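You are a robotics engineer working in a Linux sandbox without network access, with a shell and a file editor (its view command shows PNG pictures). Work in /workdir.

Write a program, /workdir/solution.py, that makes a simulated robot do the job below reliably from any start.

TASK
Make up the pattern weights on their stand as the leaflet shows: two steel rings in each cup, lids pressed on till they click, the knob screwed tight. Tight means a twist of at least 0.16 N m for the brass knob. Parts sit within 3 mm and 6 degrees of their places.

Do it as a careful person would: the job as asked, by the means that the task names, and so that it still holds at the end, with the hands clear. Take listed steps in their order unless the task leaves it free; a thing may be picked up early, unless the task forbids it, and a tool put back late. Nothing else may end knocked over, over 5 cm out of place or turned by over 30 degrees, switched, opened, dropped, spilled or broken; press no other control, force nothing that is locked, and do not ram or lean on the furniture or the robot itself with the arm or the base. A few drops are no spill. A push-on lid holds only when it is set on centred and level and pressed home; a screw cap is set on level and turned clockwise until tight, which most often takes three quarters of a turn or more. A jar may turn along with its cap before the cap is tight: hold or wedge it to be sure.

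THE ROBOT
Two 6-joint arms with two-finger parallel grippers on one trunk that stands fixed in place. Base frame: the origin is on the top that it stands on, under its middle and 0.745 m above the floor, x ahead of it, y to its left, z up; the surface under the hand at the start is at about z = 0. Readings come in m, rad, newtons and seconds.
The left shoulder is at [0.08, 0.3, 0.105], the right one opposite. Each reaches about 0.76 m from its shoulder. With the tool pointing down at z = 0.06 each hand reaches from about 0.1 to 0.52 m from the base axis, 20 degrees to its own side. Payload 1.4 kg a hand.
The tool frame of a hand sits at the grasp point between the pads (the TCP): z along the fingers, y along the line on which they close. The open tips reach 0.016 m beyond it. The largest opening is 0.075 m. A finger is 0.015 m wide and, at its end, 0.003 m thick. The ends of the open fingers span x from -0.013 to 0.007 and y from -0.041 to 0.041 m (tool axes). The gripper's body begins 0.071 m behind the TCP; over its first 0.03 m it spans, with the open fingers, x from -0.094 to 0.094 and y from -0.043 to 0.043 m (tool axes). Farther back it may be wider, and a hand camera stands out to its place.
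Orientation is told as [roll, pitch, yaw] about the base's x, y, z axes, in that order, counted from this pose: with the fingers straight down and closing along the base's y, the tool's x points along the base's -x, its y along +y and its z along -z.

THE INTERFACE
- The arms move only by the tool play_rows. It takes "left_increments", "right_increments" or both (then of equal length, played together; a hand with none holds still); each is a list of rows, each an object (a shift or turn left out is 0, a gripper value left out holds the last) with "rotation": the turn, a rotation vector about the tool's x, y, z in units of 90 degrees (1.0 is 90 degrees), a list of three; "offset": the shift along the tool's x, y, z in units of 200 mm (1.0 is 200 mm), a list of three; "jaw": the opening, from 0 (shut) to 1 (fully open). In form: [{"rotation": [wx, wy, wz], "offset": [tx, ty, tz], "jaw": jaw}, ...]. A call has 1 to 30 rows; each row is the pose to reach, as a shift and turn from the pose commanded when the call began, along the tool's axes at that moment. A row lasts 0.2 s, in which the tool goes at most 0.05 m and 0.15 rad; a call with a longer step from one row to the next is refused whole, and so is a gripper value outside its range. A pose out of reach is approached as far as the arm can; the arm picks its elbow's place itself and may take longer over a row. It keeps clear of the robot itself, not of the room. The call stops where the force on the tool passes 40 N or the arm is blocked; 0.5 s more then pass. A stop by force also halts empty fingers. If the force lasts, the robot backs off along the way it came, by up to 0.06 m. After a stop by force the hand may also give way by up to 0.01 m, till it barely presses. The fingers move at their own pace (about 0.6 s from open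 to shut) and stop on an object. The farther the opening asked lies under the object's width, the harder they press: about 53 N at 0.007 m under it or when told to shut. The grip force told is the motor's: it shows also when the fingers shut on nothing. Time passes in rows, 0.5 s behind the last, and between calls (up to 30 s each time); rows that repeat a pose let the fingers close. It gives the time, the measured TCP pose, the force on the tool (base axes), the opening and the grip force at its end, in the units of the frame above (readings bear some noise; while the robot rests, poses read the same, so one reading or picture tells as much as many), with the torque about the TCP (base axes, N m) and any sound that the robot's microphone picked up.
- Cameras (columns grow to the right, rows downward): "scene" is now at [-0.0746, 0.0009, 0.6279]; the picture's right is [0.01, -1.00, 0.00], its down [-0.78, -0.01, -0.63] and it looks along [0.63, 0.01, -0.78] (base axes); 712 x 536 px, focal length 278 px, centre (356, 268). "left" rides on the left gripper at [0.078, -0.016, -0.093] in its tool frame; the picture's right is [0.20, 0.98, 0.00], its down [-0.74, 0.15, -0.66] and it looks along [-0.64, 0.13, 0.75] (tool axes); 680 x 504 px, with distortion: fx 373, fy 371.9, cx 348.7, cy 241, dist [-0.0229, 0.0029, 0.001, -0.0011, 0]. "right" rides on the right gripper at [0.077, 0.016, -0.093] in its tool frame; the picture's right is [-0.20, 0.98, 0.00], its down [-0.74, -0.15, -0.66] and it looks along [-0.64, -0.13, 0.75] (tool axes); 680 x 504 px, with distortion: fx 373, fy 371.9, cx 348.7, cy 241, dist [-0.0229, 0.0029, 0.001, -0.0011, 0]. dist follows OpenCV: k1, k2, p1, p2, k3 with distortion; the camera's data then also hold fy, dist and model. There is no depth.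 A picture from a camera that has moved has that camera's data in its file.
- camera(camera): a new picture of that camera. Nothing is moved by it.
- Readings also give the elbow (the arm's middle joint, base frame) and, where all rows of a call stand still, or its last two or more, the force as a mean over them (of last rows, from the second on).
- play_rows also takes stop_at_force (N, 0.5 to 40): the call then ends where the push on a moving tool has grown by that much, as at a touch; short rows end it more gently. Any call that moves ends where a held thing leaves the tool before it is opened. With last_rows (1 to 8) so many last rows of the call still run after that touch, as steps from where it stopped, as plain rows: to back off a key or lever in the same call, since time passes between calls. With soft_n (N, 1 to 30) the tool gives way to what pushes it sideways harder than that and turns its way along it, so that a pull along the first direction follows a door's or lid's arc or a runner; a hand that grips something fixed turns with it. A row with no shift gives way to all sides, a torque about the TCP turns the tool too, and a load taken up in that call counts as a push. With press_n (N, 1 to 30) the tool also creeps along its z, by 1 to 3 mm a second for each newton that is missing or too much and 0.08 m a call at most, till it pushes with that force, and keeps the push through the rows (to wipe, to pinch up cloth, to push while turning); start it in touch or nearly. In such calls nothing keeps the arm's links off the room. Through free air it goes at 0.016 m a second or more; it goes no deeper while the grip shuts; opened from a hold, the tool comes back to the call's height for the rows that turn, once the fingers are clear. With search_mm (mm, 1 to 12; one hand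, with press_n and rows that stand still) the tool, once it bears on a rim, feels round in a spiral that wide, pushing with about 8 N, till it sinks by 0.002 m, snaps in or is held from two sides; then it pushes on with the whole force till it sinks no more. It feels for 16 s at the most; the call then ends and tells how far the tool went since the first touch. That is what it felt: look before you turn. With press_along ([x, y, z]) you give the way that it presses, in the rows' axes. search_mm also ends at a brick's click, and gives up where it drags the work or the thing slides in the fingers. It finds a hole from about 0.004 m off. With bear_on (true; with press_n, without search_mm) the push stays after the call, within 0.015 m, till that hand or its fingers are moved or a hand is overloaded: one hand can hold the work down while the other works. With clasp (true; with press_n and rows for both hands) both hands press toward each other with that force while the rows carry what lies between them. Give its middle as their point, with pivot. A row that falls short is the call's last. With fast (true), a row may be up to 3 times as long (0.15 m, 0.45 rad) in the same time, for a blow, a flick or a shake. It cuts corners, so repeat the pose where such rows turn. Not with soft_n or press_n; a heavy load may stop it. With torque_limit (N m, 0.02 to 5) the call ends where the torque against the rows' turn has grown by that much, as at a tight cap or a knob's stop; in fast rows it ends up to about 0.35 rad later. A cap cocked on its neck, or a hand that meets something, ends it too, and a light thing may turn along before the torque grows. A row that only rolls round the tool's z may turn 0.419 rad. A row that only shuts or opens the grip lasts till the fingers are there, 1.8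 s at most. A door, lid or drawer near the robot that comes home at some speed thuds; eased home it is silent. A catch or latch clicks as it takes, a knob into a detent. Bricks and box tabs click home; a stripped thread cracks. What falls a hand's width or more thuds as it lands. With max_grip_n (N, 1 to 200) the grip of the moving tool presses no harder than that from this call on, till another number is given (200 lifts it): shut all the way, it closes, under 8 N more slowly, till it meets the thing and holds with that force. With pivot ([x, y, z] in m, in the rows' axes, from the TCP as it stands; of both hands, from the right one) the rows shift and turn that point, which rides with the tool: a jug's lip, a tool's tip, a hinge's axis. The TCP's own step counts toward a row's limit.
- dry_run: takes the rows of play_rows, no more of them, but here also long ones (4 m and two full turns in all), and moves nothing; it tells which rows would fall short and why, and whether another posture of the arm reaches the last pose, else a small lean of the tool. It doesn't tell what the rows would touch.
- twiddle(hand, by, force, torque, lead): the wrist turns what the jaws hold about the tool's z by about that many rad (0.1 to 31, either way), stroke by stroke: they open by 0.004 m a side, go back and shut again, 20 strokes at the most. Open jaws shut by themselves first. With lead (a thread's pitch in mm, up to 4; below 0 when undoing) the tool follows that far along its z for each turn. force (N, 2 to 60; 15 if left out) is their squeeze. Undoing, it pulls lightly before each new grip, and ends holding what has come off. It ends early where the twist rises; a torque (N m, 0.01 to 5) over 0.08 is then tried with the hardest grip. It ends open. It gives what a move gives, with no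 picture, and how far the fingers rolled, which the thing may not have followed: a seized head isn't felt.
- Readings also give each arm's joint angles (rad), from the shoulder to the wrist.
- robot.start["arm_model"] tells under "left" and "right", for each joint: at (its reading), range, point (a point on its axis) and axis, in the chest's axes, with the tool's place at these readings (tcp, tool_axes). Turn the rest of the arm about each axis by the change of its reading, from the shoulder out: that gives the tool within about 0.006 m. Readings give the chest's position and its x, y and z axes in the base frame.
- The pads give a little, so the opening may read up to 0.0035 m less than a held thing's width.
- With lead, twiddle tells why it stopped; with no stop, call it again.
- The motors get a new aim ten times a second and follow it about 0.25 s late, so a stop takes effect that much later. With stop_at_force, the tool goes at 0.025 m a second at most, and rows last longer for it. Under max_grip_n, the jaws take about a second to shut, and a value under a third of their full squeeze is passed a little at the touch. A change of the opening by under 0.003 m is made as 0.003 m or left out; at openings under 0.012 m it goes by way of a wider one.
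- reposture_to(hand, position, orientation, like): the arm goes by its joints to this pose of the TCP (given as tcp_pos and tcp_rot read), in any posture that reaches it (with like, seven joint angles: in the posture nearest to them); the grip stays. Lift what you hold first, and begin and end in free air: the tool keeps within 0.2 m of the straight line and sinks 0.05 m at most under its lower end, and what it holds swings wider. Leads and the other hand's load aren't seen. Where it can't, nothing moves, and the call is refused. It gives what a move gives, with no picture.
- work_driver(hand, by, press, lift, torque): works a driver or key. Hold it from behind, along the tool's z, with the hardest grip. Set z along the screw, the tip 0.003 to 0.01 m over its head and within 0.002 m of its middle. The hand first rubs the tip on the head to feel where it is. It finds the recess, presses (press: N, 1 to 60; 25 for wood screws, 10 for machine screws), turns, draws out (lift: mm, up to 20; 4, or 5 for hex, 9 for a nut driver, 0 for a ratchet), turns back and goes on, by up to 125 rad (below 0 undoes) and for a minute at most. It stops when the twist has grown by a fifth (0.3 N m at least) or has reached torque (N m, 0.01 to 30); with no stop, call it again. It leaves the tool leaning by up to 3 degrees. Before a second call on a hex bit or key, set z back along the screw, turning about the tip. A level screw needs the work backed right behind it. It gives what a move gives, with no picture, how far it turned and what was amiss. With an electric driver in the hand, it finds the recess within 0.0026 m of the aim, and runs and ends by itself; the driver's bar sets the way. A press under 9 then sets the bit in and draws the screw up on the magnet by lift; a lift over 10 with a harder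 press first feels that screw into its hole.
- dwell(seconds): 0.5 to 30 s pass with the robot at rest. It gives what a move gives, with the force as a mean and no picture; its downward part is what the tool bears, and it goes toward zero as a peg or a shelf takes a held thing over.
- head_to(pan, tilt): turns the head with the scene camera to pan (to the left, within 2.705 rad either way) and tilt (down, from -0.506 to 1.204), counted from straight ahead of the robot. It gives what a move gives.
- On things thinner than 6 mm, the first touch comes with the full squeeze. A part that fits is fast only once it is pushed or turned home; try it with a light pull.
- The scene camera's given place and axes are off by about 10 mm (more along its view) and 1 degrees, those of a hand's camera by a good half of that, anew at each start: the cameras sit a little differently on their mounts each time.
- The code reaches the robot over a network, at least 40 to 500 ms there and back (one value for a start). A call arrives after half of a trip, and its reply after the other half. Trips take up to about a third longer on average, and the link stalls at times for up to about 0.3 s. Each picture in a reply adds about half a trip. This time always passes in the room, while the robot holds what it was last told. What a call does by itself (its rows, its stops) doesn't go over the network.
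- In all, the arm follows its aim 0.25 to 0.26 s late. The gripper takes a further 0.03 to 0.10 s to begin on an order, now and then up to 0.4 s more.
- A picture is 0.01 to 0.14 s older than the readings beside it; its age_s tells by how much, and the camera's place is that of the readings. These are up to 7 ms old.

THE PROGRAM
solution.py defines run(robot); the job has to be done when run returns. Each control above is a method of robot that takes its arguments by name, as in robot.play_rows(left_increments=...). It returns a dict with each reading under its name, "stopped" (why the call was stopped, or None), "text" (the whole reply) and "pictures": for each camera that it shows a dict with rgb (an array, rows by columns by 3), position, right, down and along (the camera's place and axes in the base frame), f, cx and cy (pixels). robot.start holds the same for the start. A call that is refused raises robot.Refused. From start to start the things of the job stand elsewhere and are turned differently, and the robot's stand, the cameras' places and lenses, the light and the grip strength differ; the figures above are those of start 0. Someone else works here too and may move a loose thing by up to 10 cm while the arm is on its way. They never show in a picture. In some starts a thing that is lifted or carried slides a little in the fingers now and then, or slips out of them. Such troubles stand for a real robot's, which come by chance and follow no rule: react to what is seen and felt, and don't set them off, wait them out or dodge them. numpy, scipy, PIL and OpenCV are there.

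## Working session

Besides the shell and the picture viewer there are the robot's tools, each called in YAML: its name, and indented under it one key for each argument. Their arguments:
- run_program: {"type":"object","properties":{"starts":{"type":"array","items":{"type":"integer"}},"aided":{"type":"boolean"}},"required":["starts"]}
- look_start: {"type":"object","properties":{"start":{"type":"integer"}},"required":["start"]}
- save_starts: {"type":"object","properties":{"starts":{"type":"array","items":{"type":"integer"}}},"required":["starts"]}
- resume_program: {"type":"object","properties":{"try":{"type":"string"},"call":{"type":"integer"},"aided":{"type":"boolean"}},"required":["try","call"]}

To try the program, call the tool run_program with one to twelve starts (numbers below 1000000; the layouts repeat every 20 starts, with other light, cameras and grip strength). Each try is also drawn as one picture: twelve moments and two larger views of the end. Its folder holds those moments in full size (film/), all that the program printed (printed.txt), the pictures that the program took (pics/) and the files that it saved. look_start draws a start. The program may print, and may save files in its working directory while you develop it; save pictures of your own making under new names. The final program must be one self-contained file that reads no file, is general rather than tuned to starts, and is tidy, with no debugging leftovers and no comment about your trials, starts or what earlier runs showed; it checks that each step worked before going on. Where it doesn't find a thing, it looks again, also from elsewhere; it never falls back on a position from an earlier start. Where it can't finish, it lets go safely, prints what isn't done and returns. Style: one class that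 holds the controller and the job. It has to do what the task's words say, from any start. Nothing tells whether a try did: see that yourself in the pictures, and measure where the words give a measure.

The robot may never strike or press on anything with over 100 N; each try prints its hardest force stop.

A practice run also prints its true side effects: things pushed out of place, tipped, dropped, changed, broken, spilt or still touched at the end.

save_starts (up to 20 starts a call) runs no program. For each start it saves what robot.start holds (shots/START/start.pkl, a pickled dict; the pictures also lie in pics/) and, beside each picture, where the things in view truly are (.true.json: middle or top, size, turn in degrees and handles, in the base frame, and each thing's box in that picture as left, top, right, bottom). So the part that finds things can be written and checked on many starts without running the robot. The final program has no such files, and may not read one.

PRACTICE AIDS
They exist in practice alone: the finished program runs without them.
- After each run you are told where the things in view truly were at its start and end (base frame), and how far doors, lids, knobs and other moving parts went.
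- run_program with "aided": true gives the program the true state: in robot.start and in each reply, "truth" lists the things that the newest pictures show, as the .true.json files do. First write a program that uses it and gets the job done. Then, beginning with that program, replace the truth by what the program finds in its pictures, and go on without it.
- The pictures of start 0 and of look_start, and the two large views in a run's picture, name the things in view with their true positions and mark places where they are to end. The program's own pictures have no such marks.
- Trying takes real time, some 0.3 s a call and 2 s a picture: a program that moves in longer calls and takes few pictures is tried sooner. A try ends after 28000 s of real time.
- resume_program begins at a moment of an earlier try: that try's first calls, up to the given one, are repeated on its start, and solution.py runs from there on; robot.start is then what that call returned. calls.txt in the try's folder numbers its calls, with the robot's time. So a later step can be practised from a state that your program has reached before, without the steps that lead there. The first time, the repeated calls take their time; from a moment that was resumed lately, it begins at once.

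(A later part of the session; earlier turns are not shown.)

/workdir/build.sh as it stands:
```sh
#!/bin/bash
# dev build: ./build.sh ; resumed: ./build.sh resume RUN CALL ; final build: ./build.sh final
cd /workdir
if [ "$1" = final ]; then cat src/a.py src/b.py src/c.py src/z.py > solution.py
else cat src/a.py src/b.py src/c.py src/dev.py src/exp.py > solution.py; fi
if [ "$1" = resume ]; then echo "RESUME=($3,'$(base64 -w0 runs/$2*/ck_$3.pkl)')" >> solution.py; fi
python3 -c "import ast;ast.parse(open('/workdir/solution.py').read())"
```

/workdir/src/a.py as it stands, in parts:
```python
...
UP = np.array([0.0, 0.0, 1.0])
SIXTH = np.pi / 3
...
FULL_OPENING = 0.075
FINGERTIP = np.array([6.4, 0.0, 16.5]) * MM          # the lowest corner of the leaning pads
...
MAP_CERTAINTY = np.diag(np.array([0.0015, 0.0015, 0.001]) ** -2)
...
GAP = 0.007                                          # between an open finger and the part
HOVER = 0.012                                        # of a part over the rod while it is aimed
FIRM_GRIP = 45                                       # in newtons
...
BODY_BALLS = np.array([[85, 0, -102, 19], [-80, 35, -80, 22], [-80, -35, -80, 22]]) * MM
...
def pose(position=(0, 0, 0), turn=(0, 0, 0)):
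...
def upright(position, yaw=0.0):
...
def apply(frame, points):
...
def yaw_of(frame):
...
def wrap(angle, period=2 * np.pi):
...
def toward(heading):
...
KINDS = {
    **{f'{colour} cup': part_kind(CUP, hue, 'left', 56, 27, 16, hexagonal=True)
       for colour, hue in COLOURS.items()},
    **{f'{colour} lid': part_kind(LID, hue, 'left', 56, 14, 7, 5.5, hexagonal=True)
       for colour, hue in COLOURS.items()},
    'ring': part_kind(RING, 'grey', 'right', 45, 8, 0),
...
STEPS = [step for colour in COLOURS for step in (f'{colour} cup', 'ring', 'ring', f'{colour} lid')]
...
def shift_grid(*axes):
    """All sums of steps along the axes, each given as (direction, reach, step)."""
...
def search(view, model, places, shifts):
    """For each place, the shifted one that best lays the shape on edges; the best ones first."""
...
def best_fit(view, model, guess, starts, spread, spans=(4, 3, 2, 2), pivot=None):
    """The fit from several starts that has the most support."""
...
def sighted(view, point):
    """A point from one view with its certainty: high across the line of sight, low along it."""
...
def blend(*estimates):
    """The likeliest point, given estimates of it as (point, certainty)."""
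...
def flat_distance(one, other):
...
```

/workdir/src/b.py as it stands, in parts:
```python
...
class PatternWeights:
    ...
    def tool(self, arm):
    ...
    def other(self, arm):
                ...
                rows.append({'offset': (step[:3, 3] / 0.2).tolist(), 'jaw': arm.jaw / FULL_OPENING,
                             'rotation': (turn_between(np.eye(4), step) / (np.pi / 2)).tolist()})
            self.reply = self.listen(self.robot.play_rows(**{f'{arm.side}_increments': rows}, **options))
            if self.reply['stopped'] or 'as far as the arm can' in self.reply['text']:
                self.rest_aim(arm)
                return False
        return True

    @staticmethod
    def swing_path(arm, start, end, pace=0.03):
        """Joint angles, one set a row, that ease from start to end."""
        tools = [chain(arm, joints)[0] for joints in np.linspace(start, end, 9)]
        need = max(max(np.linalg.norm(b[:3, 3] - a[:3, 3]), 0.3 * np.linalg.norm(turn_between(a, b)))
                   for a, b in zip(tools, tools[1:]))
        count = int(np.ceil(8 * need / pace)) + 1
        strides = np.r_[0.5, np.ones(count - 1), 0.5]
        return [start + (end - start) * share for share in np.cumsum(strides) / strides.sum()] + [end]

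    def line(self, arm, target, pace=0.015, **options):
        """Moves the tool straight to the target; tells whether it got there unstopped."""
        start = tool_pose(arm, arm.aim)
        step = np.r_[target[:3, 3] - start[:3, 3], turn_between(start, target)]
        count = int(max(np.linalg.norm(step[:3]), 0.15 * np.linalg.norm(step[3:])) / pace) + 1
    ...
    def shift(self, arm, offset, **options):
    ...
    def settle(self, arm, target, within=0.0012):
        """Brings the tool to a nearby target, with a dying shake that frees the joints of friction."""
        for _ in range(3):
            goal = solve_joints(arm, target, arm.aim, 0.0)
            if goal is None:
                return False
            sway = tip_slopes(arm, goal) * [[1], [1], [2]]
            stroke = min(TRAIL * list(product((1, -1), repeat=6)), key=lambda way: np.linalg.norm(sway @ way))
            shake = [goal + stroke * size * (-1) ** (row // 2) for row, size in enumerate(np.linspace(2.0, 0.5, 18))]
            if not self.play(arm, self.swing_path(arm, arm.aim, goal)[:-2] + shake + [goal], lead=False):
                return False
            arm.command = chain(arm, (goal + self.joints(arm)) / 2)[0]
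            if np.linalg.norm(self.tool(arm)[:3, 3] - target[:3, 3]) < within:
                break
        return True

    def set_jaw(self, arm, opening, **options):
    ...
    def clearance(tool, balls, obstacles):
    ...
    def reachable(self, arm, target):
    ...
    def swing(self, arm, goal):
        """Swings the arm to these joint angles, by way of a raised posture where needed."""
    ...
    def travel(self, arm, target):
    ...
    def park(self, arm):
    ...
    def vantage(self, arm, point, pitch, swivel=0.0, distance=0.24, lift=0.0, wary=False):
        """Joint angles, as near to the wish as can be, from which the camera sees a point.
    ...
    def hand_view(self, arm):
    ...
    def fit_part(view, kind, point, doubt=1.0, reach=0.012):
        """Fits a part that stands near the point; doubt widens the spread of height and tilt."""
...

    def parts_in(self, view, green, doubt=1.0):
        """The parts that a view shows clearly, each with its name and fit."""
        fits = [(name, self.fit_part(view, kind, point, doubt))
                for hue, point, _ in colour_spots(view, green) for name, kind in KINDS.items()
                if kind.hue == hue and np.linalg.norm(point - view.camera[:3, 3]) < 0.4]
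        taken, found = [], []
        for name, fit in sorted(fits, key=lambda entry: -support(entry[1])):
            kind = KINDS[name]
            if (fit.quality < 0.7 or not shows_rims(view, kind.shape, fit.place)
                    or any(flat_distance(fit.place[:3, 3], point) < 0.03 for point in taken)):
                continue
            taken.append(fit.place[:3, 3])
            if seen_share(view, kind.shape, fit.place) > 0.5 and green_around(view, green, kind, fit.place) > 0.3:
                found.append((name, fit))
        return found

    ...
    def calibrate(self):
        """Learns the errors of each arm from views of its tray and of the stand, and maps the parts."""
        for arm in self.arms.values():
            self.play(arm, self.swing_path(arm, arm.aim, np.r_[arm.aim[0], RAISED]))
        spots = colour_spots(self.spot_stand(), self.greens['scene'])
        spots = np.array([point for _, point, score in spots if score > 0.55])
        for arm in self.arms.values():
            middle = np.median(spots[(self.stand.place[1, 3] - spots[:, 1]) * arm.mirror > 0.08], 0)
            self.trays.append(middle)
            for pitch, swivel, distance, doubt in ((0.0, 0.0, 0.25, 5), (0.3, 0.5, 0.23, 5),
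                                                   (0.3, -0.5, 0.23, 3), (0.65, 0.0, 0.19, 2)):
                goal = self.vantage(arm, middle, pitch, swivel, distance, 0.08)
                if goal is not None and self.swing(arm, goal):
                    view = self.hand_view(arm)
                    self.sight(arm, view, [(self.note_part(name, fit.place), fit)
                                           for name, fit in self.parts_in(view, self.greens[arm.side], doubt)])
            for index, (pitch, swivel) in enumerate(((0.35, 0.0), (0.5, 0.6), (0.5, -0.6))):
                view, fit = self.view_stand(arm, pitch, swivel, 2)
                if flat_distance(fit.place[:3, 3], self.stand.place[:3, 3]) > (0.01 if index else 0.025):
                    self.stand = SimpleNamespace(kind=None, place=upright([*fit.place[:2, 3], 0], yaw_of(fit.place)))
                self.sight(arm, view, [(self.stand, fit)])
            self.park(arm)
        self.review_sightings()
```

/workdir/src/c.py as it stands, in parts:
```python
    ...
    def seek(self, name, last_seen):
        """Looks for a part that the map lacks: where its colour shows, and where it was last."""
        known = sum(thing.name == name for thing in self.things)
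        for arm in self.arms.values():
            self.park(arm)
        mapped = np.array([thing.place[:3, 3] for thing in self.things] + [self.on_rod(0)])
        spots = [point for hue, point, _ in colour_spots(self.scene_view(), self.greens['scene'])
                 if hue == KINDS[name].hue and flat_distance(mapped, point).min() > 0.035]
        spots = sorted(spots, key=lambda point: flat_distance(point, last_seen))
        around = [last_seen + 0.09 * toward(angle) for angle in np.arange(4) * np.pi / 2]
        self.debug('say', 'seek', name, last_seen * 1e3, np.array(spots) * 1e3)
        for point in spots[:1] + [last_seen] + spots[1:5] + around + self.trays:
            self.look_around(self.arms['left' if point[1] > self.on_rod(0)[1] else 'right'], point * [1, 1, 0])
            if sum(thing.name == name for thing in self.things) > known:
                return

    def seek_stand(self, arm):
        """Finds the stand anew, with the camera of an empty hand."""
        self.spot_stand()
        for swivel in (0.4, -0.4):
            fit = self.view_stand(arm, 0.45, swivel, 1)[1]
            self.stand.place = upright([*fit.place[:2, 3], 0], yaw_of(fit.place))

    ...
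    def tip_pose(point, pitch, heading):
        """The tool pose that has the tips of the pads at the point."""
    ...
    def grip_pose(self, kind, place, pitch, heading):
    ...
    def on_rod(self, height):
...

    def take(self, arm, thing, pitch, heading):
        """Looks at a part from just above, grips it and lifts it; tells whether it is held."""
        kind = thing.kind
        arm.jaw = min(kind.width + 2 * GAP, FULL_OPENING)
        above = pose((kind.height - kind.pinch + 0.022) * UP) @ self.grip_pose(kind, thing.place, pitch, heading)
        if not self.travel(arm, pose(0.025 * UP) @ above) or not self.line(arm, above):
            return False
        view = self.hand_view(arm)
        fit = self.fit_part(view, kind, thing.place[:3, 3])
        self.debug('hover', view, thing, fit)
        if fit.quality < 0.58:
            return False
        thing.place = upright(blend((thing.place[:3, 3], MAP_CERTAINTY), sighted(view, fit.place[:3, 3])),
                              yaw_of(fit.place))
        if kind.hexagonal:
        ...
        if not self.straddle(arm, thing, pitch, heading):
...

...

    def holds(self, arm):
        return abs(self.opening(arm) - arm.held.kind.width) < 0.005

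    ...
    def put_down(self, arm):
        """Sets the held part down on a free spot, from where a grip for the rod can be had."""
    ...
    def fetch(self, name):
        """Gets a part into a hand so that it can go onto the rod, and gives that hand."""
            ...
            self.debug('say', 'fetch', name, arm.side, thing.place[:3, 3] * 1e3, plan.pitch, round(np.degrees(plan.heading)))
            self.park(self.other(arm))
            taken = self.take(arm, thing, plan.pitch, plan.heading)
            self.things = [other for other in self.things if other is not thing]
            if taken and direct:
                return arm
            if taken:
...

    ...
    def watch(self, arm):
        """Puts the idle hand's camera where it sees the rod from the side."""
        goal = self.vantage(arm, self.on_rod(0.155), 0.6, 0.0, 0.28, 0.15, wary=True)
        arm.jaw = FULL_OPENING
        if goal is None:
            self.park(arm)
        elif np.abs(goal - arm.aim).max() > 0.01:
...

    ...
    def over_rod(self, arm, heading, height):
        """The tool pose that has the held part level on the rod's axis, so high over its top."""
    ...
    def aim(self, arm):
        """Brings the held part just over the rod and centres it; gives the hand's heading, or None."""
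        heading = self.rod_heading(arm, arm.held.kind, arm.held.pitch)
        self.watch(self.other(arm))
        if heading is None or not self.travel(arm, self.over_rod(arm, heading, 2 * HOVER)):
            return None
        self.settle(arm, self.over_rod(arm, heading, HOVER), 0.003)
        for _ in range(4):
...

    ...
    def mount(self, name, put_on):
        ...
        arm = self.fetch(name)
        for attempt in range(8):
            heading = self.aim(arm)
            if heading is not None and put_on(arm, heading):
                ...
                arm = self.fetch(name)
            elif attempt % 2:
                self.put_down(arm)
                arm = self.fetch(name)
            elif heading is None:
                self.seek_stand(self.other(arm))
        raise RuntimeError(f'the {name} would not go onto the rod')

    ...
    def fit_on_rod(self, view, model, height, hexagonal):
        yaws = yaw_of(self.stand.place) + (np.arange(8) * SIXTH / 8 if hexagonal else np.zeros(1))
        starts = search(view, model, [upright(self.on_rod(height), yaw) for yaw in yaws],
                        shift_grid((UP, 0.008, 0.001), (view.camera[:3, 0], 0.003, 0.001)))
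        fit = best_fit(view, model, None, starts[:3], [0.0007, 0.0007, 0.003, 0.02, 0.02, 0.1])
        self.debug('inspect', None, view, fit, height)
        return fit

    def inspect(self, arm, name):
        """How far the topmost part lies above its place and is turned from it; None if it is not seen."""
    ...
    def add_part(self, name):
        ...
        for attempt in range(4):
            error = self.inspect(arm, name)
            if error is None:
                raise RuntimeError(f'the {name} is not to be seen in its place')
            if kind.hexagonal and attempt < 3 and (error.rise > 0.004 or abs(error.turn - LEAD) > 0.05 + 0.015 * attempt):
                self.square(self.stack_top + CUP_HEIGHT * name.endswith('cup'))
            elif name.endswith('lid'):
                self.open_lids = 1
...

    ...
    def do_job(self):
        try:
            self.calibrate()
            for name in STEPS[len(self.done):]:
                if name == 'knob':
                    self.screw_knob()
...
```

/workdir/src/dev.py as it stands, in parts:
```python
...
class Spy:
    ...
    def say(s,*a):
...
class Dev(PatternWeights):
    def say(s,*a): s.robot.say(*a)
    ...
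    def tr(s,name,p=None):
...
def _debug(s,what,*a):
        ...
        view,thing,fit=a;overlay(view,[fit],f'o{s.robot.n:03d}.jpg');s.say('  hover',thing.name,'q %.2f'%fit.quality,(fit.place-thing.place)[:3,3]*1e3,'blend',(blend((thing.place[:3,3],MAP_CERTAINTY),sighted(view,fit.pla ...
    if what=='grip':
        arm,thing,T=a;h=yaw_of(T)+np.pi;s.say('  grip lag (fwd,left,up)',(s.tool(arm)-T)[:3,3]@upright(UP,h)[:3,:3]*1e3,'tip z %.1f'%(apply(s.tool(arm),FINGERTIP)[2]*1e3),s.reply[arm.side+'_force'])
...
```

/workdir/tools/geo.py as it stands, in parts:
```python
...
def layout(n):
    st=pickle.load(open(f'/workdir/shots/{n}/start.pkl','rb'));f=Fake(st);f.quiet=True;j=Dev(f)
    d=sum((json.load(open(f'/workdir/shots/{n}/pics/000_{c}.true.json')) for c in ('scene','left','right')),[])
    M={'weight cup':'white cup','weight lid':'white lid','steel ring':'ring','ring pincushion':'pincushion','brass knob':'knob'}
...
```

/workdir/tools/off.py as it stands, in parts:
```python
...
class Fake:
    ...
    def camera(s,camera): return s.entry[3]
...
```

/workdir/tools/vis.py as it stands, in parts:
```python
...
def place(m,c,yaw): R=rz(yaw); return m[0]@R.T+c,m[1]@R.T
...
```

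```bash
cd /workdir && sed -i "s/.true.json')) for c/.true.json'))['things'] for c/" tools/geo.py && python3 /tmp/t2.py | sed -n '1p;4p;7p;13p;14p;20p'; python3 /tmp/t1.py
```

```text
0 | [395.  78.] | whit h  -9 ang   62 d 0.33 el 23 gap 0.047 | ring h  48 ang   52 d 0.33 el 23 gap 0.045
3 | [288. -18.] | whit h -62 ang  129 d 0.28 el 22 gap 0.040 | ring h  51 ang  121 d 0.28 el 22 gap 0.041
6 | [248. -24.] | whit h -61 ang  132 d 0.28 el 22 gap 0.042 | ring h  56 ang  120 d 0.28 el 22 gap 0.040
12 | [338. 108.] | whit h -57 ang  106 d 0.33 el 23 gap 0.077 | ring h  56 ang  106 d 0.28 el 14 gap 0.052
13 | [341. 146.] | whit h  -1 ang   63 d 0.33 el 23 gap 0.048 | ring h  58 ang  102 d 0.28 el 22 gap 0.031
19 | [383. -30.] | whit h -20 ang   64 d 0.33 el 23 gap 0.049 | ring h  40 ang   78 d 0.33 el 23 gap 0.063
[14, 14, 13, 13, 14, 13, 13, 14, 14, 13, 14, 14, 13, 13, 13, 14, 14, 13, 14, 14]
[(0, 0, 0.25, 0.08, 0), (0.3, 0.5, 0.23, 0.08, 0), (0.3, -0.5, 0.23, 0.08, 0), (0.65, 0, 0.19, 0.08, 0)] [  5  22  47  85 112]
[(0, 0, 0.26, 0.2, 0), (0.3, 0.5, 0.23, 0.12, 0.06), (0.3, -0.5, 0.23, 0.12, -0.06), (0.65, 0, 0.2, 0.08, 0)] [  3  18  56 127  67]
[(0, 0, 0.26, 0.2, 0), (0.3, 0.5, 0.23, 0.12, -0.06), (0.3, -0.5, 0.23, 0.12, 0.06), (0.65, 0, 0.2, 0.08, 0)] [  4  21  54  77 115]
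[(0, 0, 0.26, 0.2, 0), (0.3, 0.5, 0.24, 0.15, 0.09), (0.3, -0.5, 0.24, 0.15, -0.09), (0.65, 0, 0.2, 0.08, 0)] [  4  26  71 113  57]
[(0, 0, 0.26, 0.2, 0), (0.3, 0.4, 0.24, 0.15, 0.05), (0.3, -0.4, 0.24, 0.15, -0.05), (0.65, 0, 0.22, 0.08, 0)] [  1  13  53 112  92]
```

```bash
cd /workdir && grep -h "grip lag\|  hover\|ahead" runs/037_start13/log.txt runs/023*/log.txt | cut -c1-150 | head -50
```

```text
[60]   hover white cup q 0.87 [-1.7  0.4  2.1] blend [-0.9  1.6  1.1]
[64]   grip lag (fwd,left,up) [ 0.4  0.5 -1. ] tip z 19.7 [0.7, 0.4, 0.7]
[86]   hover ring q 0.76 [1.2 0.1 0.4] blend [ 0.7 -0.   0.5]
[89]   grip lag (fwd,left,up) [ 3.6 -1.   1.2] tip z 6.9 [0.4, 0.7, 0.7]
[90]   hover ring q 0.84 [-1.2 -0.3  1.5] blend [0.4 0.1 0.7]
[90]    ahead [-4.9  1.3  0. ]
[94]   grip lag (fwd,left,up) [ 0.2 -1.2 -0.6] tip z 6.3 [-3.1, -1.0, 5.6]
[95]   hover ring q 0.77 [-0.5 -0.5 -0.8] blend [-0.4 -0.4 -0.6]
[95]    ahead [-1.7  1.1 -0. ]
[117]   hover ring q 0.65 [-1.1  0.2  0.5] blend [-0.3  0.5  0. ]
[121]   grip lag (fwd,left,up) [3.3 1.  0.5] tip z 5.7 [-1.2, -0.8, 3.5]
[122]   hover ring q 0.77 [-1.9 -0.3  0.8] blend [-0.2  0.5  0.2]
[122]    ahead [-4.7 -0.3  0. ]
[125]   grip lag (fwd,left,up) [2.6 1.3 0.1] tip z 5.9 [-1.2, -0.4, 3.2]
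[126]   hover ring q 0.76 [-0.2 -0.9  0.2] blend [ 0.3 -0.5  0. ]
[126]    ahead [-3.4 -1.9  0. ]
[129]   grip lag (fwd,left,up) [ 1.2 -0.3 -0. ] tip z 5.9 [-1.6, -0.4, 2.1]
[130]   hover ring q 0.77 [ 0.7 -0.5  0.2] blend [ 0.5 -0.6  0.2]
[130]    ahead [-0.6 -0.6  0. ]
[155]   hover white lid q 1.00 [-1.3  0.4  1.8] blend [-0.6  1.4  0.9]
[157]   grip lag (fwd,left,up) [-0.6  1.   0.1] tip z 12.4 [-0.1, 0.3, 0.0]
[185]   hover wooden cup q 0.87 [-0.6  0.2  0.8] blend [-0.3  0.7  0.4]
[189]   grip lag (fwd,left,up) [-0.   0.7 -0.2] tip z 21.1 [0.4, 0.2, 0.9]
[344]   hover ring q 0.65 [ 3.   2.1 -0.9] blend [0.4 1.2 0.4]
[346]   grip lag (fwd,left,up) [ 0.4  1.1 -3. ] tip z 2.5 [-0.2, -0.1, 1.9]
[347]   hover ring q 0.82 [ 3.4  2.  -2.1] blend [-0.4  0.7 -0.7]
[347]    ahead [ 5.7 -1.   0. ]
[351]   grip lag (fwd,left,up) [ 1.5  0.2 -0.5] tip z 2.2 [-0.2, -0.3, 2.2]
[352]   hover ring q 0.79 [-1.5 -1.4  0.4] blend [ 0.1 -0.8 -0.1]
[352]    ahead [-1.3 -1.2  0. ]
[373]   hover purple lid q 0.97 [1.6 0.2 2.3] blend [1.9 0.3 1.6]
[377]   grip lag (fwd,left,up) [-1.3  0.  -0.2] tip z 13.4 [0.0, 0.3, 1.1]
[406]   hover pincushion q 0.90 [ 1.5 -1.5  2.1] blend [ 1.7 -1.5  1.4]
[410]   grip lag (fwd,left,up) [-1.7 -0.3 -1. ] tip z 15.4 [0.0, -0.9, 0.4]
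[429]   hover knob q 0.75 [0.7 0.  2. ] blend [ 1.1 -0.9  1. ]
[433]   grip lag (fwd,left,up) [-0.7 -0.9 -1.6] tip z 9.3 [-0.6, -0.5, 0.6]
```

```bash
cd /workdir && python3 - <<'E'
a=open('src/a.py').read();b=open('src/b.py').read();c=open('src/c.py').read()
def sub(s,old,new,n=1):
    assert s.count(old)>=1,old
    return s.replace(old,new) if n==0 else s.replace(old,new,n)
i=c.index('    def take(self, arm');k=c.index('    def holds(self, arm)')
c=c[:i]+'''    def look_down_on(self, arm, thing, pitch, heading):
        """Brings the hand just over a part, as upright as can be; tells whether it got there."""
        top, obstacles = thing.place[:3, 3] + (thing.kind.height + 0.03) * UP, self.obstacles()
        for lean in (0.3, 0.45, 0.6, pitch):
            above = self.tip_pose(top, min(lean, pitch), heading)
            if (self.clearance(above, BODY_BALLS, obstacles) > 0.01
                    and all(self.reachable(arm, pose(rise * UP) @ above) is not None for rise in (0, 0.02))):
                break
        return self.travel(arm, pose(0.02 * UP) @ above) and self.line(arm, above)

    def take(self, arm, thing, pitch, heading):
        """Measures a part from two slants, grips it and lifts it; tells whether it is held."""
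        kind = thing.kind
        arm.jaw = min(kind.width + 2 * GAP, FULL_OPENING)
        if not self.look_down_on(arm, thing, pitch, heading):
            return False
        view = self.hand_view(arm)
        fit = self.fit_part(view, kind, thing.place[:3, 3])
        self.debug('hover', view, thing, fit)
        if fit.quality < 0.58:
            return False
        estimates = [(thing.place[:3, 3], MAP_CERTAINTY / 4), sighted(view, fit.place[:3, 3])]
        thing.place = upright(blend(*estimates), yaw_of(fit.place))
        if kind.hexagonal:
            heading += wrap(yaw_of(thing.place) + np.pi / 2 - heading, SIXTH)
        rise = (kind.height - kind.pinch + 0.008) * UP
        clear = pose(rise) @ self.grip_pose(kind, thing.place, pitch, heading)
        if not self.line(arm, clear) or not self.settle(arm, clear):
            return False
        view = self.hand_view(arm)
        fit = self.fit_near(view, kind.shape, [thing.place], 0.005, 0.002)
        self.debug('hover', view, thing, fit)
        if fit.quality > 0.55:
            thing.place = upright(blend(*estimates, sighted(view, fit.place[:3, 3])), yaw_of(thing.place))
        self.debug('placed', thing)
        if not self.straddle(arm, self.grip_pose(kind, thing.place, pitch, heading), rise, heading):
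            return False
        self.set_jaw(arm, 0.0, max_grip_n=FIRM_GRIP)
        in_hand = np.linalg.inv(self.tool(arm)) @ upright(thing.place[:3, 3], heading + np.pi / 2)
        in_hand[1, 3] = 0.0
        arm.held = SimpleNamespace(name=thing.name, kind=kind, in_hand=in_hand, pitch=pitch, bias=np.zeros(3))
        return self.holds(arm) and self.shift(arm, 0.06 * UP) and self.holds(arm)

    def straddle(self, arm, grip, rise, heading):
        """Lowers the open fingers each side of a part, anew where they come to rest off the grip."""
        allowance = -0.0007 * (UP + toward(heading))
        for attempt in range(3):
            target = pose(allowance) @ grip
            if attempt or flat_distance(self.tool(arm)[:3, 3], target[:3, 3]) > 0.002:
                self.settle(arm, pose(rise) @ target)
            self.line(arm, target, stop_at_force=10)
            self.debug('grip', arm, None, grip)
            ahead, _, above = (apply(self.tool(arm), FINGERTIP) - apply(grip, FINGERTIP)) @ upright(UP, heading)[:3, :3]
            if abs(ahead + 0.0007) < 0.0025 and above < 0.002:
                return True
            allowance = allowance - 0.5 * ahead * toward(heading)
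            self.line(arm, pose(rise) @ target)
        return False

'''+c[k:]
c=sub(c,'''        starts = search(view, model, [upright(self.on_rod(height), yaw) for yaw in yaws],
                        shift_grid((UP, 0.008, 0.001), (view.camera[:3, 0], 0.003, 0.001)))
        fit = best_fit(view, model, None, starts[:3], [0.0007, 0.0007, 0.003, 0.02, 0.02, 0.1])
''','''        fit = self.fit_near(view, model, [upright(self.on_rod(height), yaw) for yaw in yaws], 0.008, 0.0007)
''')
b=sub(b,'''    def parts_in(self''','''    @staticmethod
    def fit_near(view, model, places, reach, leeway):
        """Fits a shape that is at one of the places, but for its height, which is known within reach."""
        starts = search(view, model, places, shift_grid((UP, reach, 0.0005), (view.camera[:3, 0], 0.003, 0.0005)))
        return best_fit(view, model, None, starts[:3], [leeway, leeway, 0.003, 0.02, 0.02, 0.1])

    def parts_in(self''')
c=sub(c,'''        self.watch(self.other(arm))
        if heading is None or not self.travel(arm, self.over_rod(arm, heading, 2 * HOVER)):
            return None
''','''        self.park(self.other(arm))
        if heading is None or not self.travel(arm, self.over_rod(arm, heading, 2 * HOVER)):
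            return None
        self.watch(self.other(arm))
''')
c=sub(c,'''        if goal is None:
            self.park(arm)
        elif np.abs(goal - arm.aim).max() > 0.01:
            self.swing(arm, goal)
''','''        if goal is not None:
            self.swing(arm, goal)
''')
c=sub(c,'''        arm.jaw = FULL_OPENING
        for swivel in (0.0, 0.5, -0.5):''','''        arm.jaw = FULL_OPENING
        self.park(self.other(arm))
        for swivel in (0.0, 0.5, -0.5):''')
c=sub(c,'''        self.watch(self.other(arm))
        above = ''','''        self.park(self.other(arm))
        above = ''')
c=sub(c,'''        for attempt in range(8):
            heading = self.aim(arm)''','''        for attempt in range(9):
            heading = self.aim(arm)''')
c=sub(c,'''            elif attempt % 2:
                self.put_down(arm)
                arm = self.fetch(name)
            elif heading is None:
                self.seek_stand(self.other(arm))
''','''            elif attempt % 3 == 2:
                self.put_down(arm)
                arm = self.fetch(name)
            elif heading is None:
                self.seek_stand(self.other(arm))
            else:
                arm.held.bias += (-0.003, 0.006)[attempt % 3] * toward(heading)
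''')
c=sub(c,'''            error = self.inspect(arm, name)
            if error is None:
                raise''','''            error = self.inspect(arm, name)
            if error is None:
                self.seek_stand(arm)
                error = self.inspect(arm, name)
            if error is None:
                raise''')
b=sub(b,'''((0.0, 0.0, 0.25, 5), (0.3, 0.5, 0.23, 5),
                                                   (0.3, -0.5, 0.23, 3), (0.65, 0.0, 0.19, 2)):
                goal = self.vantage(arm, middle, pitch, swivel, distance, 0.08)''','''((0.0, 0.0, 0.26, 5), (0.3, 0.4, 0.24, 5),
                                                   (0.3, -0.4, 0.24, 3), (0.65, 0.0, 0.22, 2)):
                goal = self.vantage(arm, middle + [0, swivel / 8, 0], pitch, swivel, distance, 0.2 - pitch / 6)''')
c=sub(c,'''            self.calibrate()
''','''            self.calibrate()
            self.complete_map()
''')
c=sub(c,'''    def seek_stand(self, arm):''','''    def complete_map(self):
        """Seeks the parts that the first views missed, so that no hand runs into them."""
        for name, kind in KINDS.items():
            if sum(thing.name == name for thing in self.things) < STEPS[len(self.done):].count(name):
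                self.seek(name, self.trays[kind.side == 'right'])

    def seek_stand(self, arm):''')
open('src/a.py','w').write(a);open('src/b.py','w').write(b);open('src/c.py','w').write(c)
d=open('src/dev.py').read()
d=sub(d,"    if what=='grip':","""    if what=='placed':
        t=a[0];q=s.tr(t.name,t.place[:3,3]);s.say('  placed',t.place[:3,3]*1e3,'minus true',t.place[:2,3]*1e3-q[0][:2] if q else None)
    if what=='grip':""")
open('src/dev.py','w').write(d)
E
sed -i "s/self.debug('say', 'seek', name, last_seen \* 1e3, np.array(spots) \* 1e3)/self.debug('say', 'seek', name, last_seen * 1e3, len(spots), *np.array(spots[:3]) * 1e3)/" src/c.py
./build.sh
```

```text
(no output)
```

run_program:
  starts: [6,13,2,9]
  aided: true

```text
start 6: the program ran to its end; ended at 1661 s after 646 calls; force stops 0; side effects: none; picture: runs/039_start6/film.png
truly, at the start (base frame, m): weight stand middle [0.248, -0.024, 0.083], turned -94.0 degrees; weight cup middle [0.198, 0.165, 0.018], turned -94.0 degrees; steel ring middle [0.234, -0.193, 0.009], turned -99.0 degrees; steel ring middle [0.328, -0.209, 0.009], turned -99.0 degrees; weight cup middle [0.212, 0.349, 0.018], turned -94.0 degrees; steel ring middle [0.223, -0.264, 0.009], turned -99.0 degrees; steel ring middle [0.317, -0.28, 0.009], turned -99.0 degrees; weight cup middle [0.205, 0.257, 0.018], turned -94.0 degrees; steel ring middle [0.211, -0.335, 0.009], turned -99.0 degrees; steel ring middle [0.305, -0.351, 0.009], turned -99.0 degrees; ring pincushion middle [0.294, -0.419, 0.018], turned -99.0 degrees; weight lid middle [0.305, 0.249, 0.012], turned -94.0 degrees; weight lid middle [0.298, 0.158, 0.012], turned -94.0 degrees; weight lid middle [0.312, 0.341, 0.012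], turned -94.0 degrees; ring tray middle [0.267, -0.305, 0.007], turned -99.0 degrees; cup tray middle [0.255, 0.253, 0.007], turned -94.0 degrees
truly, at the end (base frame, m): weight stand middle [0.248, -0.025, 0.083], turned -95.0 degrees; weight cup middle [0.248, -0.024, 0.037], turned -164.0 degrees; weight cup middle [0.248, -0.024, 0.073], turned -106.0 degrees; weight cup middle [0.248, -0.024, 0.108], turned 132.0 degrees; ring pincushion middle [0.248, -0.024, 0.142], turned -51.0 degrees; weight lid middle [0.248, -0.024, 0.053], turned -166.0 degrees; weight lid middle [0.248, -0.024, 0.088], turned -167.0 degrees; weight lid middle [0.248, -0.024, 0.123], turned -169.0 degrees; brass knob middle [0.248, -0.025, 0.165], turned 37.0 degrees; cup tray middle [0.255, 0.253, 0.007], turned -94.0 degrees; pattern weight set leaflet middle [0.529, 0.002, 0.133], turned -89.0 degrees; ring tray middle [0.267, -0.305, 0.007], turned -99.0 degrees

start 13: the program ran to its end; ended at 1040 s after 337 calls; force stops 0; side effects: none; picture: runs/039_start13/film.png
truly, at the start (base frame, m): weight stand middle [0.341, 0.146, 0.083], turned -94.0 degrees; weight cup middle [0.302, 0.33, 0.018], turned -93.0 degrees; steel ring middle [0.32, -0.053, 0.009], turned -101.0 degrees; steel ring middle [0.414, -0.071, 0.009], turned -101.0 degrees; steel ring middle [0.307, -0.124, 0.009], turned -101.0 degrees; steel ring middle [0.4, -0.142, 0.009], turned -101.0 degrees; weight cup middle [0.307, 0.422, 0.018], turned -93.0 degrees; steel ring middle [0.293, -0.195, 0.009], turned -101.0 degrees; steel ring middle [0.387, -0.212, 0.009], turned -101.0 degrees; ring pincushion middle [0.374, -0.28, 0.018], turned -101.0 degrees; weight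 lid middle [0.407, 0.417, 0.012], turned -93.0 degrees; weight lid middle [0.402, 0.325, 0.012], turned -93.0 degrees; weight lid middle [0.411, 0.509, 0.012], turned -93.0 degrees; brass knob middle [0.281, -0.262, 0.015], turned -101.0 degrees; cup tray middle [0.357, 0.419, 0.007], turned -93.0 degrees; ring tray middle [0.35, -0.166, 0.007], turned -101.0 degrees
truly, at the end (base frame, m): weight stand middle [0.341, 0.146, 0.083], turned -94.0 degrees; weight cup middle [0.342, 0.146, 0.037], turned -151.0 degrees; steel ring middle [0.338, -0.082, 0.009], turned -105.0 degrees; steel ring middle [0.414, -0.071, 0.009], turned -101.0 degrees; weight cup middle [0.312, 0.514, 0.018], turned -93.0 degrees; steel ring middle [0.16, 0.043, 0.004], turned -61.0 degrees; steel ring middle [0.4, -0.142, 0.009], turned -101.0 degrees; weight cup middle [0.307, 0.422, 0.018], turned -93.0 degrees; steel ring middle [0.221, -0.002, 0.004], turned -64.0 degrees; steel ring middle [0.387, -0.212, 0.009], turned -101.0 degrees; ring pincushion middle [0.374, -0.28, 0.018], turned -101.0 degrees; weight lid middle [0.407, 0.417, 0.012], turned -93.0 degrees; weight lid middle [0.402, 0.325, 0.012], turned -93.0 degrees; weight lid middle [0.411, 0.509, 0.012], turned -93.0 degrees; brass knob middle [0.281, -0.262, 0.015], turned -101.0 degrees; ring tray middle [0.35, -0.166, 0.007], turned -101.0 degrees
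Not done: ring, ring, white lid, wooden cup, ring, ring, wooden lid, purple cup, ring, ring, purple lid, pincushion, knob (the ring would not go onto the rod).

start 2: the program ran to its end; ended at 877 s after 321 calls; force stops 0; side effects: none; picture: runs/039_start2/film.png
truly, at the start (base frame, m): weight stand middle [0.324, 0.078, 0.083], turned -85.0 degrees; weight cup middle [0.236, 0.266, 0.018], turned -91.0 degrees; steel ring middle [0.295, -0.104, 0.009], turned -103.0 degrees; steel ring middle [0.388, -0.125, 0.009], turned -103.0 degrees; steel ring middle [0.279, -0.174, 0.009], turned -103.0 degrees; steel ring middle [0.372, -0.195, 0.009], turned -103.0 degrees; weight cup middle [0.238, 0.358, 0.018], turned -91.0 degrees; steel ring middle [0.263, -0.244, 0.009], turned -103.0 degrees; steel ring middle [0.356, -0.265, 0.009], turned -103.0 degrees; ring pincushion middle [0.34, -0.333, 0.018], turned -103.0 degrees; weight lid middle [0.338, 0.356, 0.012], turned -91.0 degrees; weight lid middle [0.336, 0.264, 0.012], turned -91.0 degrees; weight lid middle [0.34, 0.448, 0.012], turned -91.0 degrees; brass knob middle [0.248, -0.312, 0.015], turned -103.0 degrees; ring tray middle [0.32, -0.217, 0.007], turned -103.0 degrees; cup tray middle [0.288, 0.357, 0.007], turned -91.0 degrees
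truly, at the end (base frame, m): weight stand middle [0.324, 0.078, 0.083], turned -85.0 degrees; weight cup middle [0.324, 0.077, 0.037], turned 159.0 degrees; steel ring middle [0.183, 0.02, 0.004], turned -66.0 degrees; steel ring middle [0.388, -0.125, 0.009], turned -103.0 degrees; weight cup middle [0.24, 0.45, 0.018], turned -91.0 degrees; steel ring middle [0.298, -0.137, 0.009], turned -103.0 degrees; steel ring middle [0.323, 0.077, 0.032], turned -67.0 degrees; weight cup middle [0.238, 0.358, 0.018], turned -91.0 degrees; steel ring middle [0.263, -0.244, 0.009], turned -103.0 degrees; steel ring middle [0.356, -0.265, 0.009], turned -103.0 degrees; ring pincushion middle [0.341, -0.333, 0.018], turned -103.0 degrees; weight lid middle [0.338, 0.356, 0.012], turned -91.0 degrees; weight lid middle [0.336, 0.264, 0.012], turned -91.0 degrees; weight lid middle [0.34, 0.448, 0.012], turned -91.0 degrees; brass knob middle [0.248, -0.312, 0.015], turned -103.0 degrees; cup tray middle [0.288, 0.357, 0.007], turned -91.0 degrees
Not done: ring, ring, white lid, wooden cup, ring, ring, wooden lid, purple cup, ring, ring, purple lid, pincushion, knob (the ring is not to be seen in its place).

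start 9: the program ran to its end; ended at 1627 s after 586 calls; force stops 0; side effects: none; picture: runs/039_start9/film.png
truly, at the start (base frame, m): weight stand middle [0.34, -0.034, 0.083], turned -97.0 degrees; weight cup middle [0.272, 0.156, 0.018], turned -75.0 degrees; steel ring middle [0.264, -0.208, 0.009], turned -102.0 degrees; steel ring middle [0.357, -0.228, 0.009], turned -102.0 degrees; weight cup middle [0.224, 0.334, 0.018], turned -75.0 degrees; steel ring middle [0.25, -0.279, 0.009], turned -102.0 degrees; steel ring middle [0.343, -0.298, 0.009], turned -102.0 degrees; weight cup middle [0.248, 0.245, 0.018], turned -75.0 degrees; steel ring middle [0.235, -0.349, 0.009], turned -102.0 degrees; steel ring middle [0.328, -0.369, 0.009], turned -102.0 degrees; ring pincushion middle [0.314, -0.436, 0.018], turned -102.0 degrees; weight lid middle [0.345, 0.271, 0.012], turned -75.0 degrees; weight lid middle [0.369, 0.182, 0.012], turned -75.0 degrees; weight lid middle [0.321, 0.36, 0.012], turned -75.0 degrees; cup tray middle [0.296, 0.258, 0.007], turned -75.0 degrees; ring tray middle [0.292, -0.321, 0.007], turned -102.0 degrees
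truly, at the end (base frame, m): weight stand middle [0.34, -0.034, 0.083], turned -98.0 degrees; weight cup middle [0.34, -0.035, 0.037], turned -154.0 degrees; weight cup middle [0.34, -0.034, 0.072], turned 146.0 degrees; weight cup middle [0.34, -0.035, 0.108], turned -153.0 degrees; ring pincushion middle [0.34, -0.034, 0.142], turned -30.0 degrees; weight lid middle [0.34, -0.035, 0.052], turned -154.0 degrees; weight lid middle [0.34, -0.034, 0.087], turned -154.0 degrees; weight lid middle [0.34, -0.035, 0.122], turned -153.0 degrees; brass knob middle [0.34, -0.034, 0.165], turned 13.0 degrees; cup tray middle [0.296, 0.258, 0.007], turned -75.0 degrees; ring tray middle [0.292, -0.321, 0.007], turned -102.0 degrees; pattern weight set leaflet middle [0.569, -0.036, 0.133], turned -89.0 degrees
```

```bash
cd /workdir; grep -v "^ \[" runs/039_start13/log.txt | sed -n '/checkpoint white cup/,$p' | cut -c1-210 | head -90
```

```text
[78] checkpoint white cup 227.9
[78]    fetch ring right [ 293.7 -195.7    5. ] 0.7 24
[83]   hover ring q 0.67 [-1.6 -0.5 -0. ] blend [-1.1 -0.4 -0.4]
[87]   settle 3 [ 0.7 -0.3  0.5]
[88]   hover ring q 0.87 [0.2 0.7 1.5] blend [0.7 0.8 1. ]
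[88]   placed [ 291.2 -196.2    6.5] minus true [-1.8 -1.2]
[90]   settle 2 [-0.  -0.5 -0.4]
[91]   grip lag (fwd,left,up) [-1.3 -0.9 -0.3] tip z 6.2 [0.6, 1.2, 0.8]
[94]   ! play_rows {} None ['right hand out of reach, approached as far as the arm can: row 14 (row 14: the arm would meet the other arm; short by 0.008 m and 0.017 rad)']
[94]   ~play right 17 from [ 46.  -57.1 246.8  51.4 156.7   0.2] to [101.7  55.5  88.9  96.9 156.   -0.7] off [ -8.  -14.3  19.5  -2.2  -0.5  -0.6]
[94]    MOUNT FAILED None 0.0437 [('stand', 341, 146, 83, -94.0, 0), ('cup', 342, 146, 37, -151.0, 0)]
[96]   ~play right 33 from [ 90.7  40.2 109.4  95.  155.5  -1.4] to [-90. -27. 168. 113. 157.   0.] off [ 3.8 -1.5  6.2 -1.8 -0.4  2.7]
[108]   ! play_rows {} None ['right hand out of reach, approached as far as the arm can: row 5 (row 5: the arm would meet the other arm; short by 0.028 m and 0.052 rad)']
[108]   ~play right 37 from [-87.3 -25.8 166.9 112.8 157.   -0. ] to [101.6  54.9  89.9  96.6 156.   -0.7] off [-8.1 -4.4  6.3 -0.3  0.2 -2.4]
[108]    MOUNT FAILED None 0.0433 [('stand', 341, 146, 83, -94.0, 0), ('cup', 342, 146, 37, -151.0, 0)]
[110]   ~play right 35 from [ 90.7  49.3  97.3  96.6 156.1  -3. ] to [-90. -27. 168. 113. 157.   0.] off [ 0.9 -2.3  6.7 -2.3 -0.6  2.2]
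[123]   ! play_rows {} None ['right hand out of reach, approached as far as the arm can: row 4 (row 4: the arm would meet the other arm; short by 0.012 m and 0.017 rad)']
[123]   ~play right 37 from [-87.3 -25.8 166.9 112.8 157.   -0. ] to [101.7  55.   89.8  96.6 156.   -0.7] off [-9.  -5.2  6.3  0.   0.3 -1.9]
[123]    MOUNT FAILED None 0.0437 [('stand', 341, 146, 83, -94.0, 0), ('cup', 342, 146, 37, -151.0, 0)]
[132]    fetch ring right [219.8  -3.7   2.9] 0.7 62
[133]   ! play_rows {} None ['right hand out of reach, approached as far as the arm can: row 3 (row 3: the arm would meet the other arm; short by 0.006 m and 0.105 rad)']
[133]   ~play right 7 from [108.8 -17.  231.6  30.7 156.6   0.2] to [109.1  14.6 183.8  82.7 155.6   0.1] off [  0.8 -27.1  39.3 -44.3  -0.7   1.6]
[133]    TAKE FAILED 0.0596
[134]   ! play_rows {} None ['right hand out of reach, approached as far as the arm can: row 1 (row 1: the arm would meet the other arm; short by 0.019 m and 0.017 rad)']
[134]   ~play right 5 from [109.9 -14.  219.3  43.8 154.9   1.8] to [109.9 -16.9 206.5  59.4 154.9   1.8] off [  0.2   4.2  16.8 -21.2   0.3   0.1]
[137]    seek ring [219.8  -3.7   2.9] 19 [222. -10.  16.] [290.  68.  16.] [ 50. -14.  16.]
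[140]  parts ring:0.90 ring:0.92 ring:0.79 ring:0.95
[142]  parts ring:1.00 ring:0.93 ring:0.93 ring:1.00 ring:0.96
[144]    fetch ring right [ 309.  -121.4    2.9] 0.7 36
[148]   hover ring q 0.66 [-3.5 -3.3  2. ] blend [-1.4 -2.1 -0.7]
[152]   settle 3 [ 0.  -0.8  0.2]
[153]   hover ring q 0.80 [-1.  -1.4  3.2] blend [1.4 0.  1.5]
[153]   placed [ 305.7 -125.     5.3] minus true [-1.3 -1. ]
[154]   settle 1 [ 0.6  0.1 -0.5]
[155]   grip lag (fwd,left,up) [-1.   0.4  0.9] tip z 6.3 [0.5, -0.1, 1.2]
[158]   ! play_rows {} None ['right hand out of reach, approached as far as the arm can: row 12 (row 12: the arm would meet the other arm; short by 0.015 m and 0.017 rad)']
[158]   ~play right 15 from [ 64.9 -33.9 235.1  39.8 156.2  -0.4] to [101.8  53.9  91.5  95.1 156.2  -0.6] off [ -7.1 -15.8  26.   -6.3   0.6  -0.3]
[158]    MOUNT FAILED None 0.0425 [('stand', 341, 146, 83, -94.0, 0), ('cup', 342, 146, 37, -151.0, 0)]
[174]   ! play_rows {} None ['right hand out of reach, approached as far as the arm can: row 4 (row 4: the arm would meet the other arm; short by 0.004 m and 0.0 rad)']
[174]   ~play right 37 from [-87.3 -25.8 166.9 112.7 157.   -0. ] to [101.7  53.5  92.1  94.9 156.2  -0.6] off [-7.3 -6.   8.7 -0.9  1.3 -1.3]
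[174]    MOUNT FAILED None 0.0422 [('stand', 341, 146, 83, -94.0, 0), ('cup', 342, 146, 37, -151.0, 0)]
[189]   ! play_rows {} None ['right hand out of reach, approached as far as the arm can: row 4 (row 4: the arm would meet the other arm; short by 0.007 m and 0.017 rad)']
[189]   ~play right 37 from [-87.3 -25.8 166.9 112.7 157.   -0. ] to [101.7  53.9  91.4  95.1 156.2  -0.6] off [-9.2 -3.6  6.1 -0.3  1.5 -1.8]
[189]    MOUNT FAILED None 0.0422 [('stand', 341, 146, 83, -94.0, 0), ('cup', 342, 146, 37, -151.0, 0)]
[195]   ! play_rows {} None ['right hand out of reach, approached as far as the arm can: row 3 (row 3: the arm would meet the other arm; short by 0.022 m and 0.017 rad)']
[195]   ~play right 37 from [-85.4 -27.  168.  113.  157.    0. ] to [130.    2.1 219.2  19.2 156.8   0.1] off [  0.5 -11.5 -18.1  38.3   2.   -1.2]
[196]   ! play_rows {'stop_at_force': 8} None ['right hand out of reach, approached as far as the arm can: row 1 (row 1: the arm would meet the other arm; short by 0.018 m and 0.0 rad)']
[196]   ~play right 9 from [130.5  -8.1 205.6  50.5 158.5  -1. ] to [130.   11.4 229.4  -0.2 156.8   0.1] off [  0.7 -20.7 -28.   57.4   2.   -1.1]
[198]    fetch ring right [163.9  40.3  99.4] 0.85 73
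[199]   ! play_rows {} None ['right hand out of reach, approached as far as the arm can: row 3 (row 3: the arm would meet the other arm; short by 0.003 m and 0.07 rad)']
[199]   ~play right 7 from [130.6  -6.7 177.4  81.7 158.5  -1. ] to [128.9  22.6 135.7 122.9 155.6   0.1] off [  1.1 -22.7  37.5 -24.7   0.    1.3]
[199]    TAKE FAILED 0.0592
[200]   ~force right [2.7, 4.5, 6.7] [-3.1, -6.2, -8.4] line shift
[202]   ~play right 31 from [129.9  -0.8 152.3 117.6 155.8   1.2] to [-90. -27. 168. 113. 157.   0.] off [  3.1  -2.8  16.9 -11.1  -7.    7.3]
[204]    seek ring [163.9  40.3  99.4] 20 [158.  34.  16.] [ 50. -14.  16.] [290.  68.  16.]
[208]  parts ring:0.91 ring:0.94 ring:0.99
[210]  parts ring:0.95 ring:0.93 ring:0.87
[211]    fetch ring right [158.3  46.3   0.8] 0.7 102
[213]   ! play_rows {} None ['right hand out of reach, approached as far as the arm can: row 2 (row 2: the arm would meet the other arm; short by 0.017 m and 0.052 rad)']
[213]   ~play right 36 from [-85.4 -27.  168.  113.  157.    0. ] to [130.   25.  171.8  87.4 141.6 -46.8] off [  0.4 -25.9  -2.2  12.7   6.9  19.6]
[213]   ~force right [3.4, 7.1, -6.6] [-4.4, -8.5, 7.9] swing travel
[213]    TAKE FAILED 0.0588
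[214]   ! play_rows {} None ['right hand out of reach, approached as far as the arm can: row 1 (row 1: the arm would meet the other arm; short by 0.012 m and 0.017 rad)']
[214]   ~play right 5 from [130.5  -0.3 164.  105.1 148.5 -27.2] to [130.5   3.  145.4 120.4 148.5 -27.2] off [  0.   -3.7  24.  -20.1   0.1   0.1]
[214]   ~force right [4.1, 6.9, -5.9] [-3.4, -8.0, 6.0] line shift
[216]   ~play right 33 from [130.5  -3.4 169.3 101.5 149.5 -24.4] to [-90. -27. 168. 113. 157.   0.] off [ 9.4 -2.3  1.5 -1.6  7.7  4.3]
[218]    seek ring [158.3  46.3   0.8] 21 [160.  32.  16.] [ 50. -14.  16.] [290.  68.  16.]
[221]  parts ring:0.89 ring:0.94 ring:0.99
[224]  parts ring:0.96 ring:0.98 ring:0.85
[225]    fetch ring right [158.9  45.8   0.9] 0.7 47
[227]   ! play_rows {} None ['right hand out of reach, approached as far as the arm can: row 2 (row 2: the arm would meet the other arm; short by 0.007 m and 0.017 rad)']
[227]   ~play right 36 from [-85.4 -27.  168.  113.  157.    0. ] to [131.4  25.  171.6  88.1 169.4  47. ] off [  0.1 -19.7  -1.8  12.8  -4.4 -15.9]
[227]    TAKE FAILED 0.0592
[228]   ! play_rows {} None ['right hand out of reach, approached as far as the arm can: row 1 (row 1: the arm would meet the other arm; short by 0.011 m and 0.0 rad)']
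[228]   ~play right 5 from [131.5   5.6 164.5 105.8 165.   31.1] to [131.5   8.  146.9 121.1 165.   31.1] off [  0.1  -2.7  22.9 -20.2  -0.1  -0.1]
[232]    seek ring [158.9  45.8   0.9] 21 [158.  34.  16.] [ 50. -14.  16.] [290.  68.  16.]
[236]  parts ring:0.87 ring:0.92 ring:0.97
[238]  parts ring:0.96 ring:0.98 ring:0.88
[239]    fetch ring right [220.9   1.5  -0.3] 0.7 89
[240]   ! play_rows {} None ['right hand out of reach, approached as far as the arm can: row 25 (row 25: the arm would meet the other arm; short by 0.007 m and 0.017 rad)']
[240]   ~play right 28 from [-86.2 -26.1 168.3 112.5 156.7  -0.9] to [108.7  17.7 181.2  85.3 141.6 -46.8] off [-12.7  -3.   -0.5   1.6   1.5   3.7]
[240]    TAKE FAILED 0.0592
[244]    seek ring [220.9   1.5  -0.3] 20 [222. -10.  16.] [290.  68.  16.] [ 50. -14.  16.]
[246]  parts ring:0.93 ring:0.91 ring:0.95 ring:1.00
[248]  parts ring:0.92 ring:0.92 ring:0.97 ring:1.00 ring:0.98
[250]    fetch ring right [220.9   0.3  -0.6] 0.7 34
[251]   ! play_rows {} None ['right hand out of reach, approached as far as the arm can: row 24 (row 24: the arm would meet the other arm; short by 0.008 m and 0.017 rad)']
[251]   ~play right 27 from [-86.  -26.1 168.3 112.5 157.2   0.9] to [110.2  17.5 181.5  85.8 169.4  47.1] off [-14.3  -2.7  -1.4   2.2  -0.5  -3.5]
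[251]    TAKE FAILED 0.0592
[252]   ! play_rows {} None ['right hand out of reach, approached as far as the arm can: row 3 (row 3: the arm would meet the other arm; short by 0.009 m and 0.0 rad)']
```

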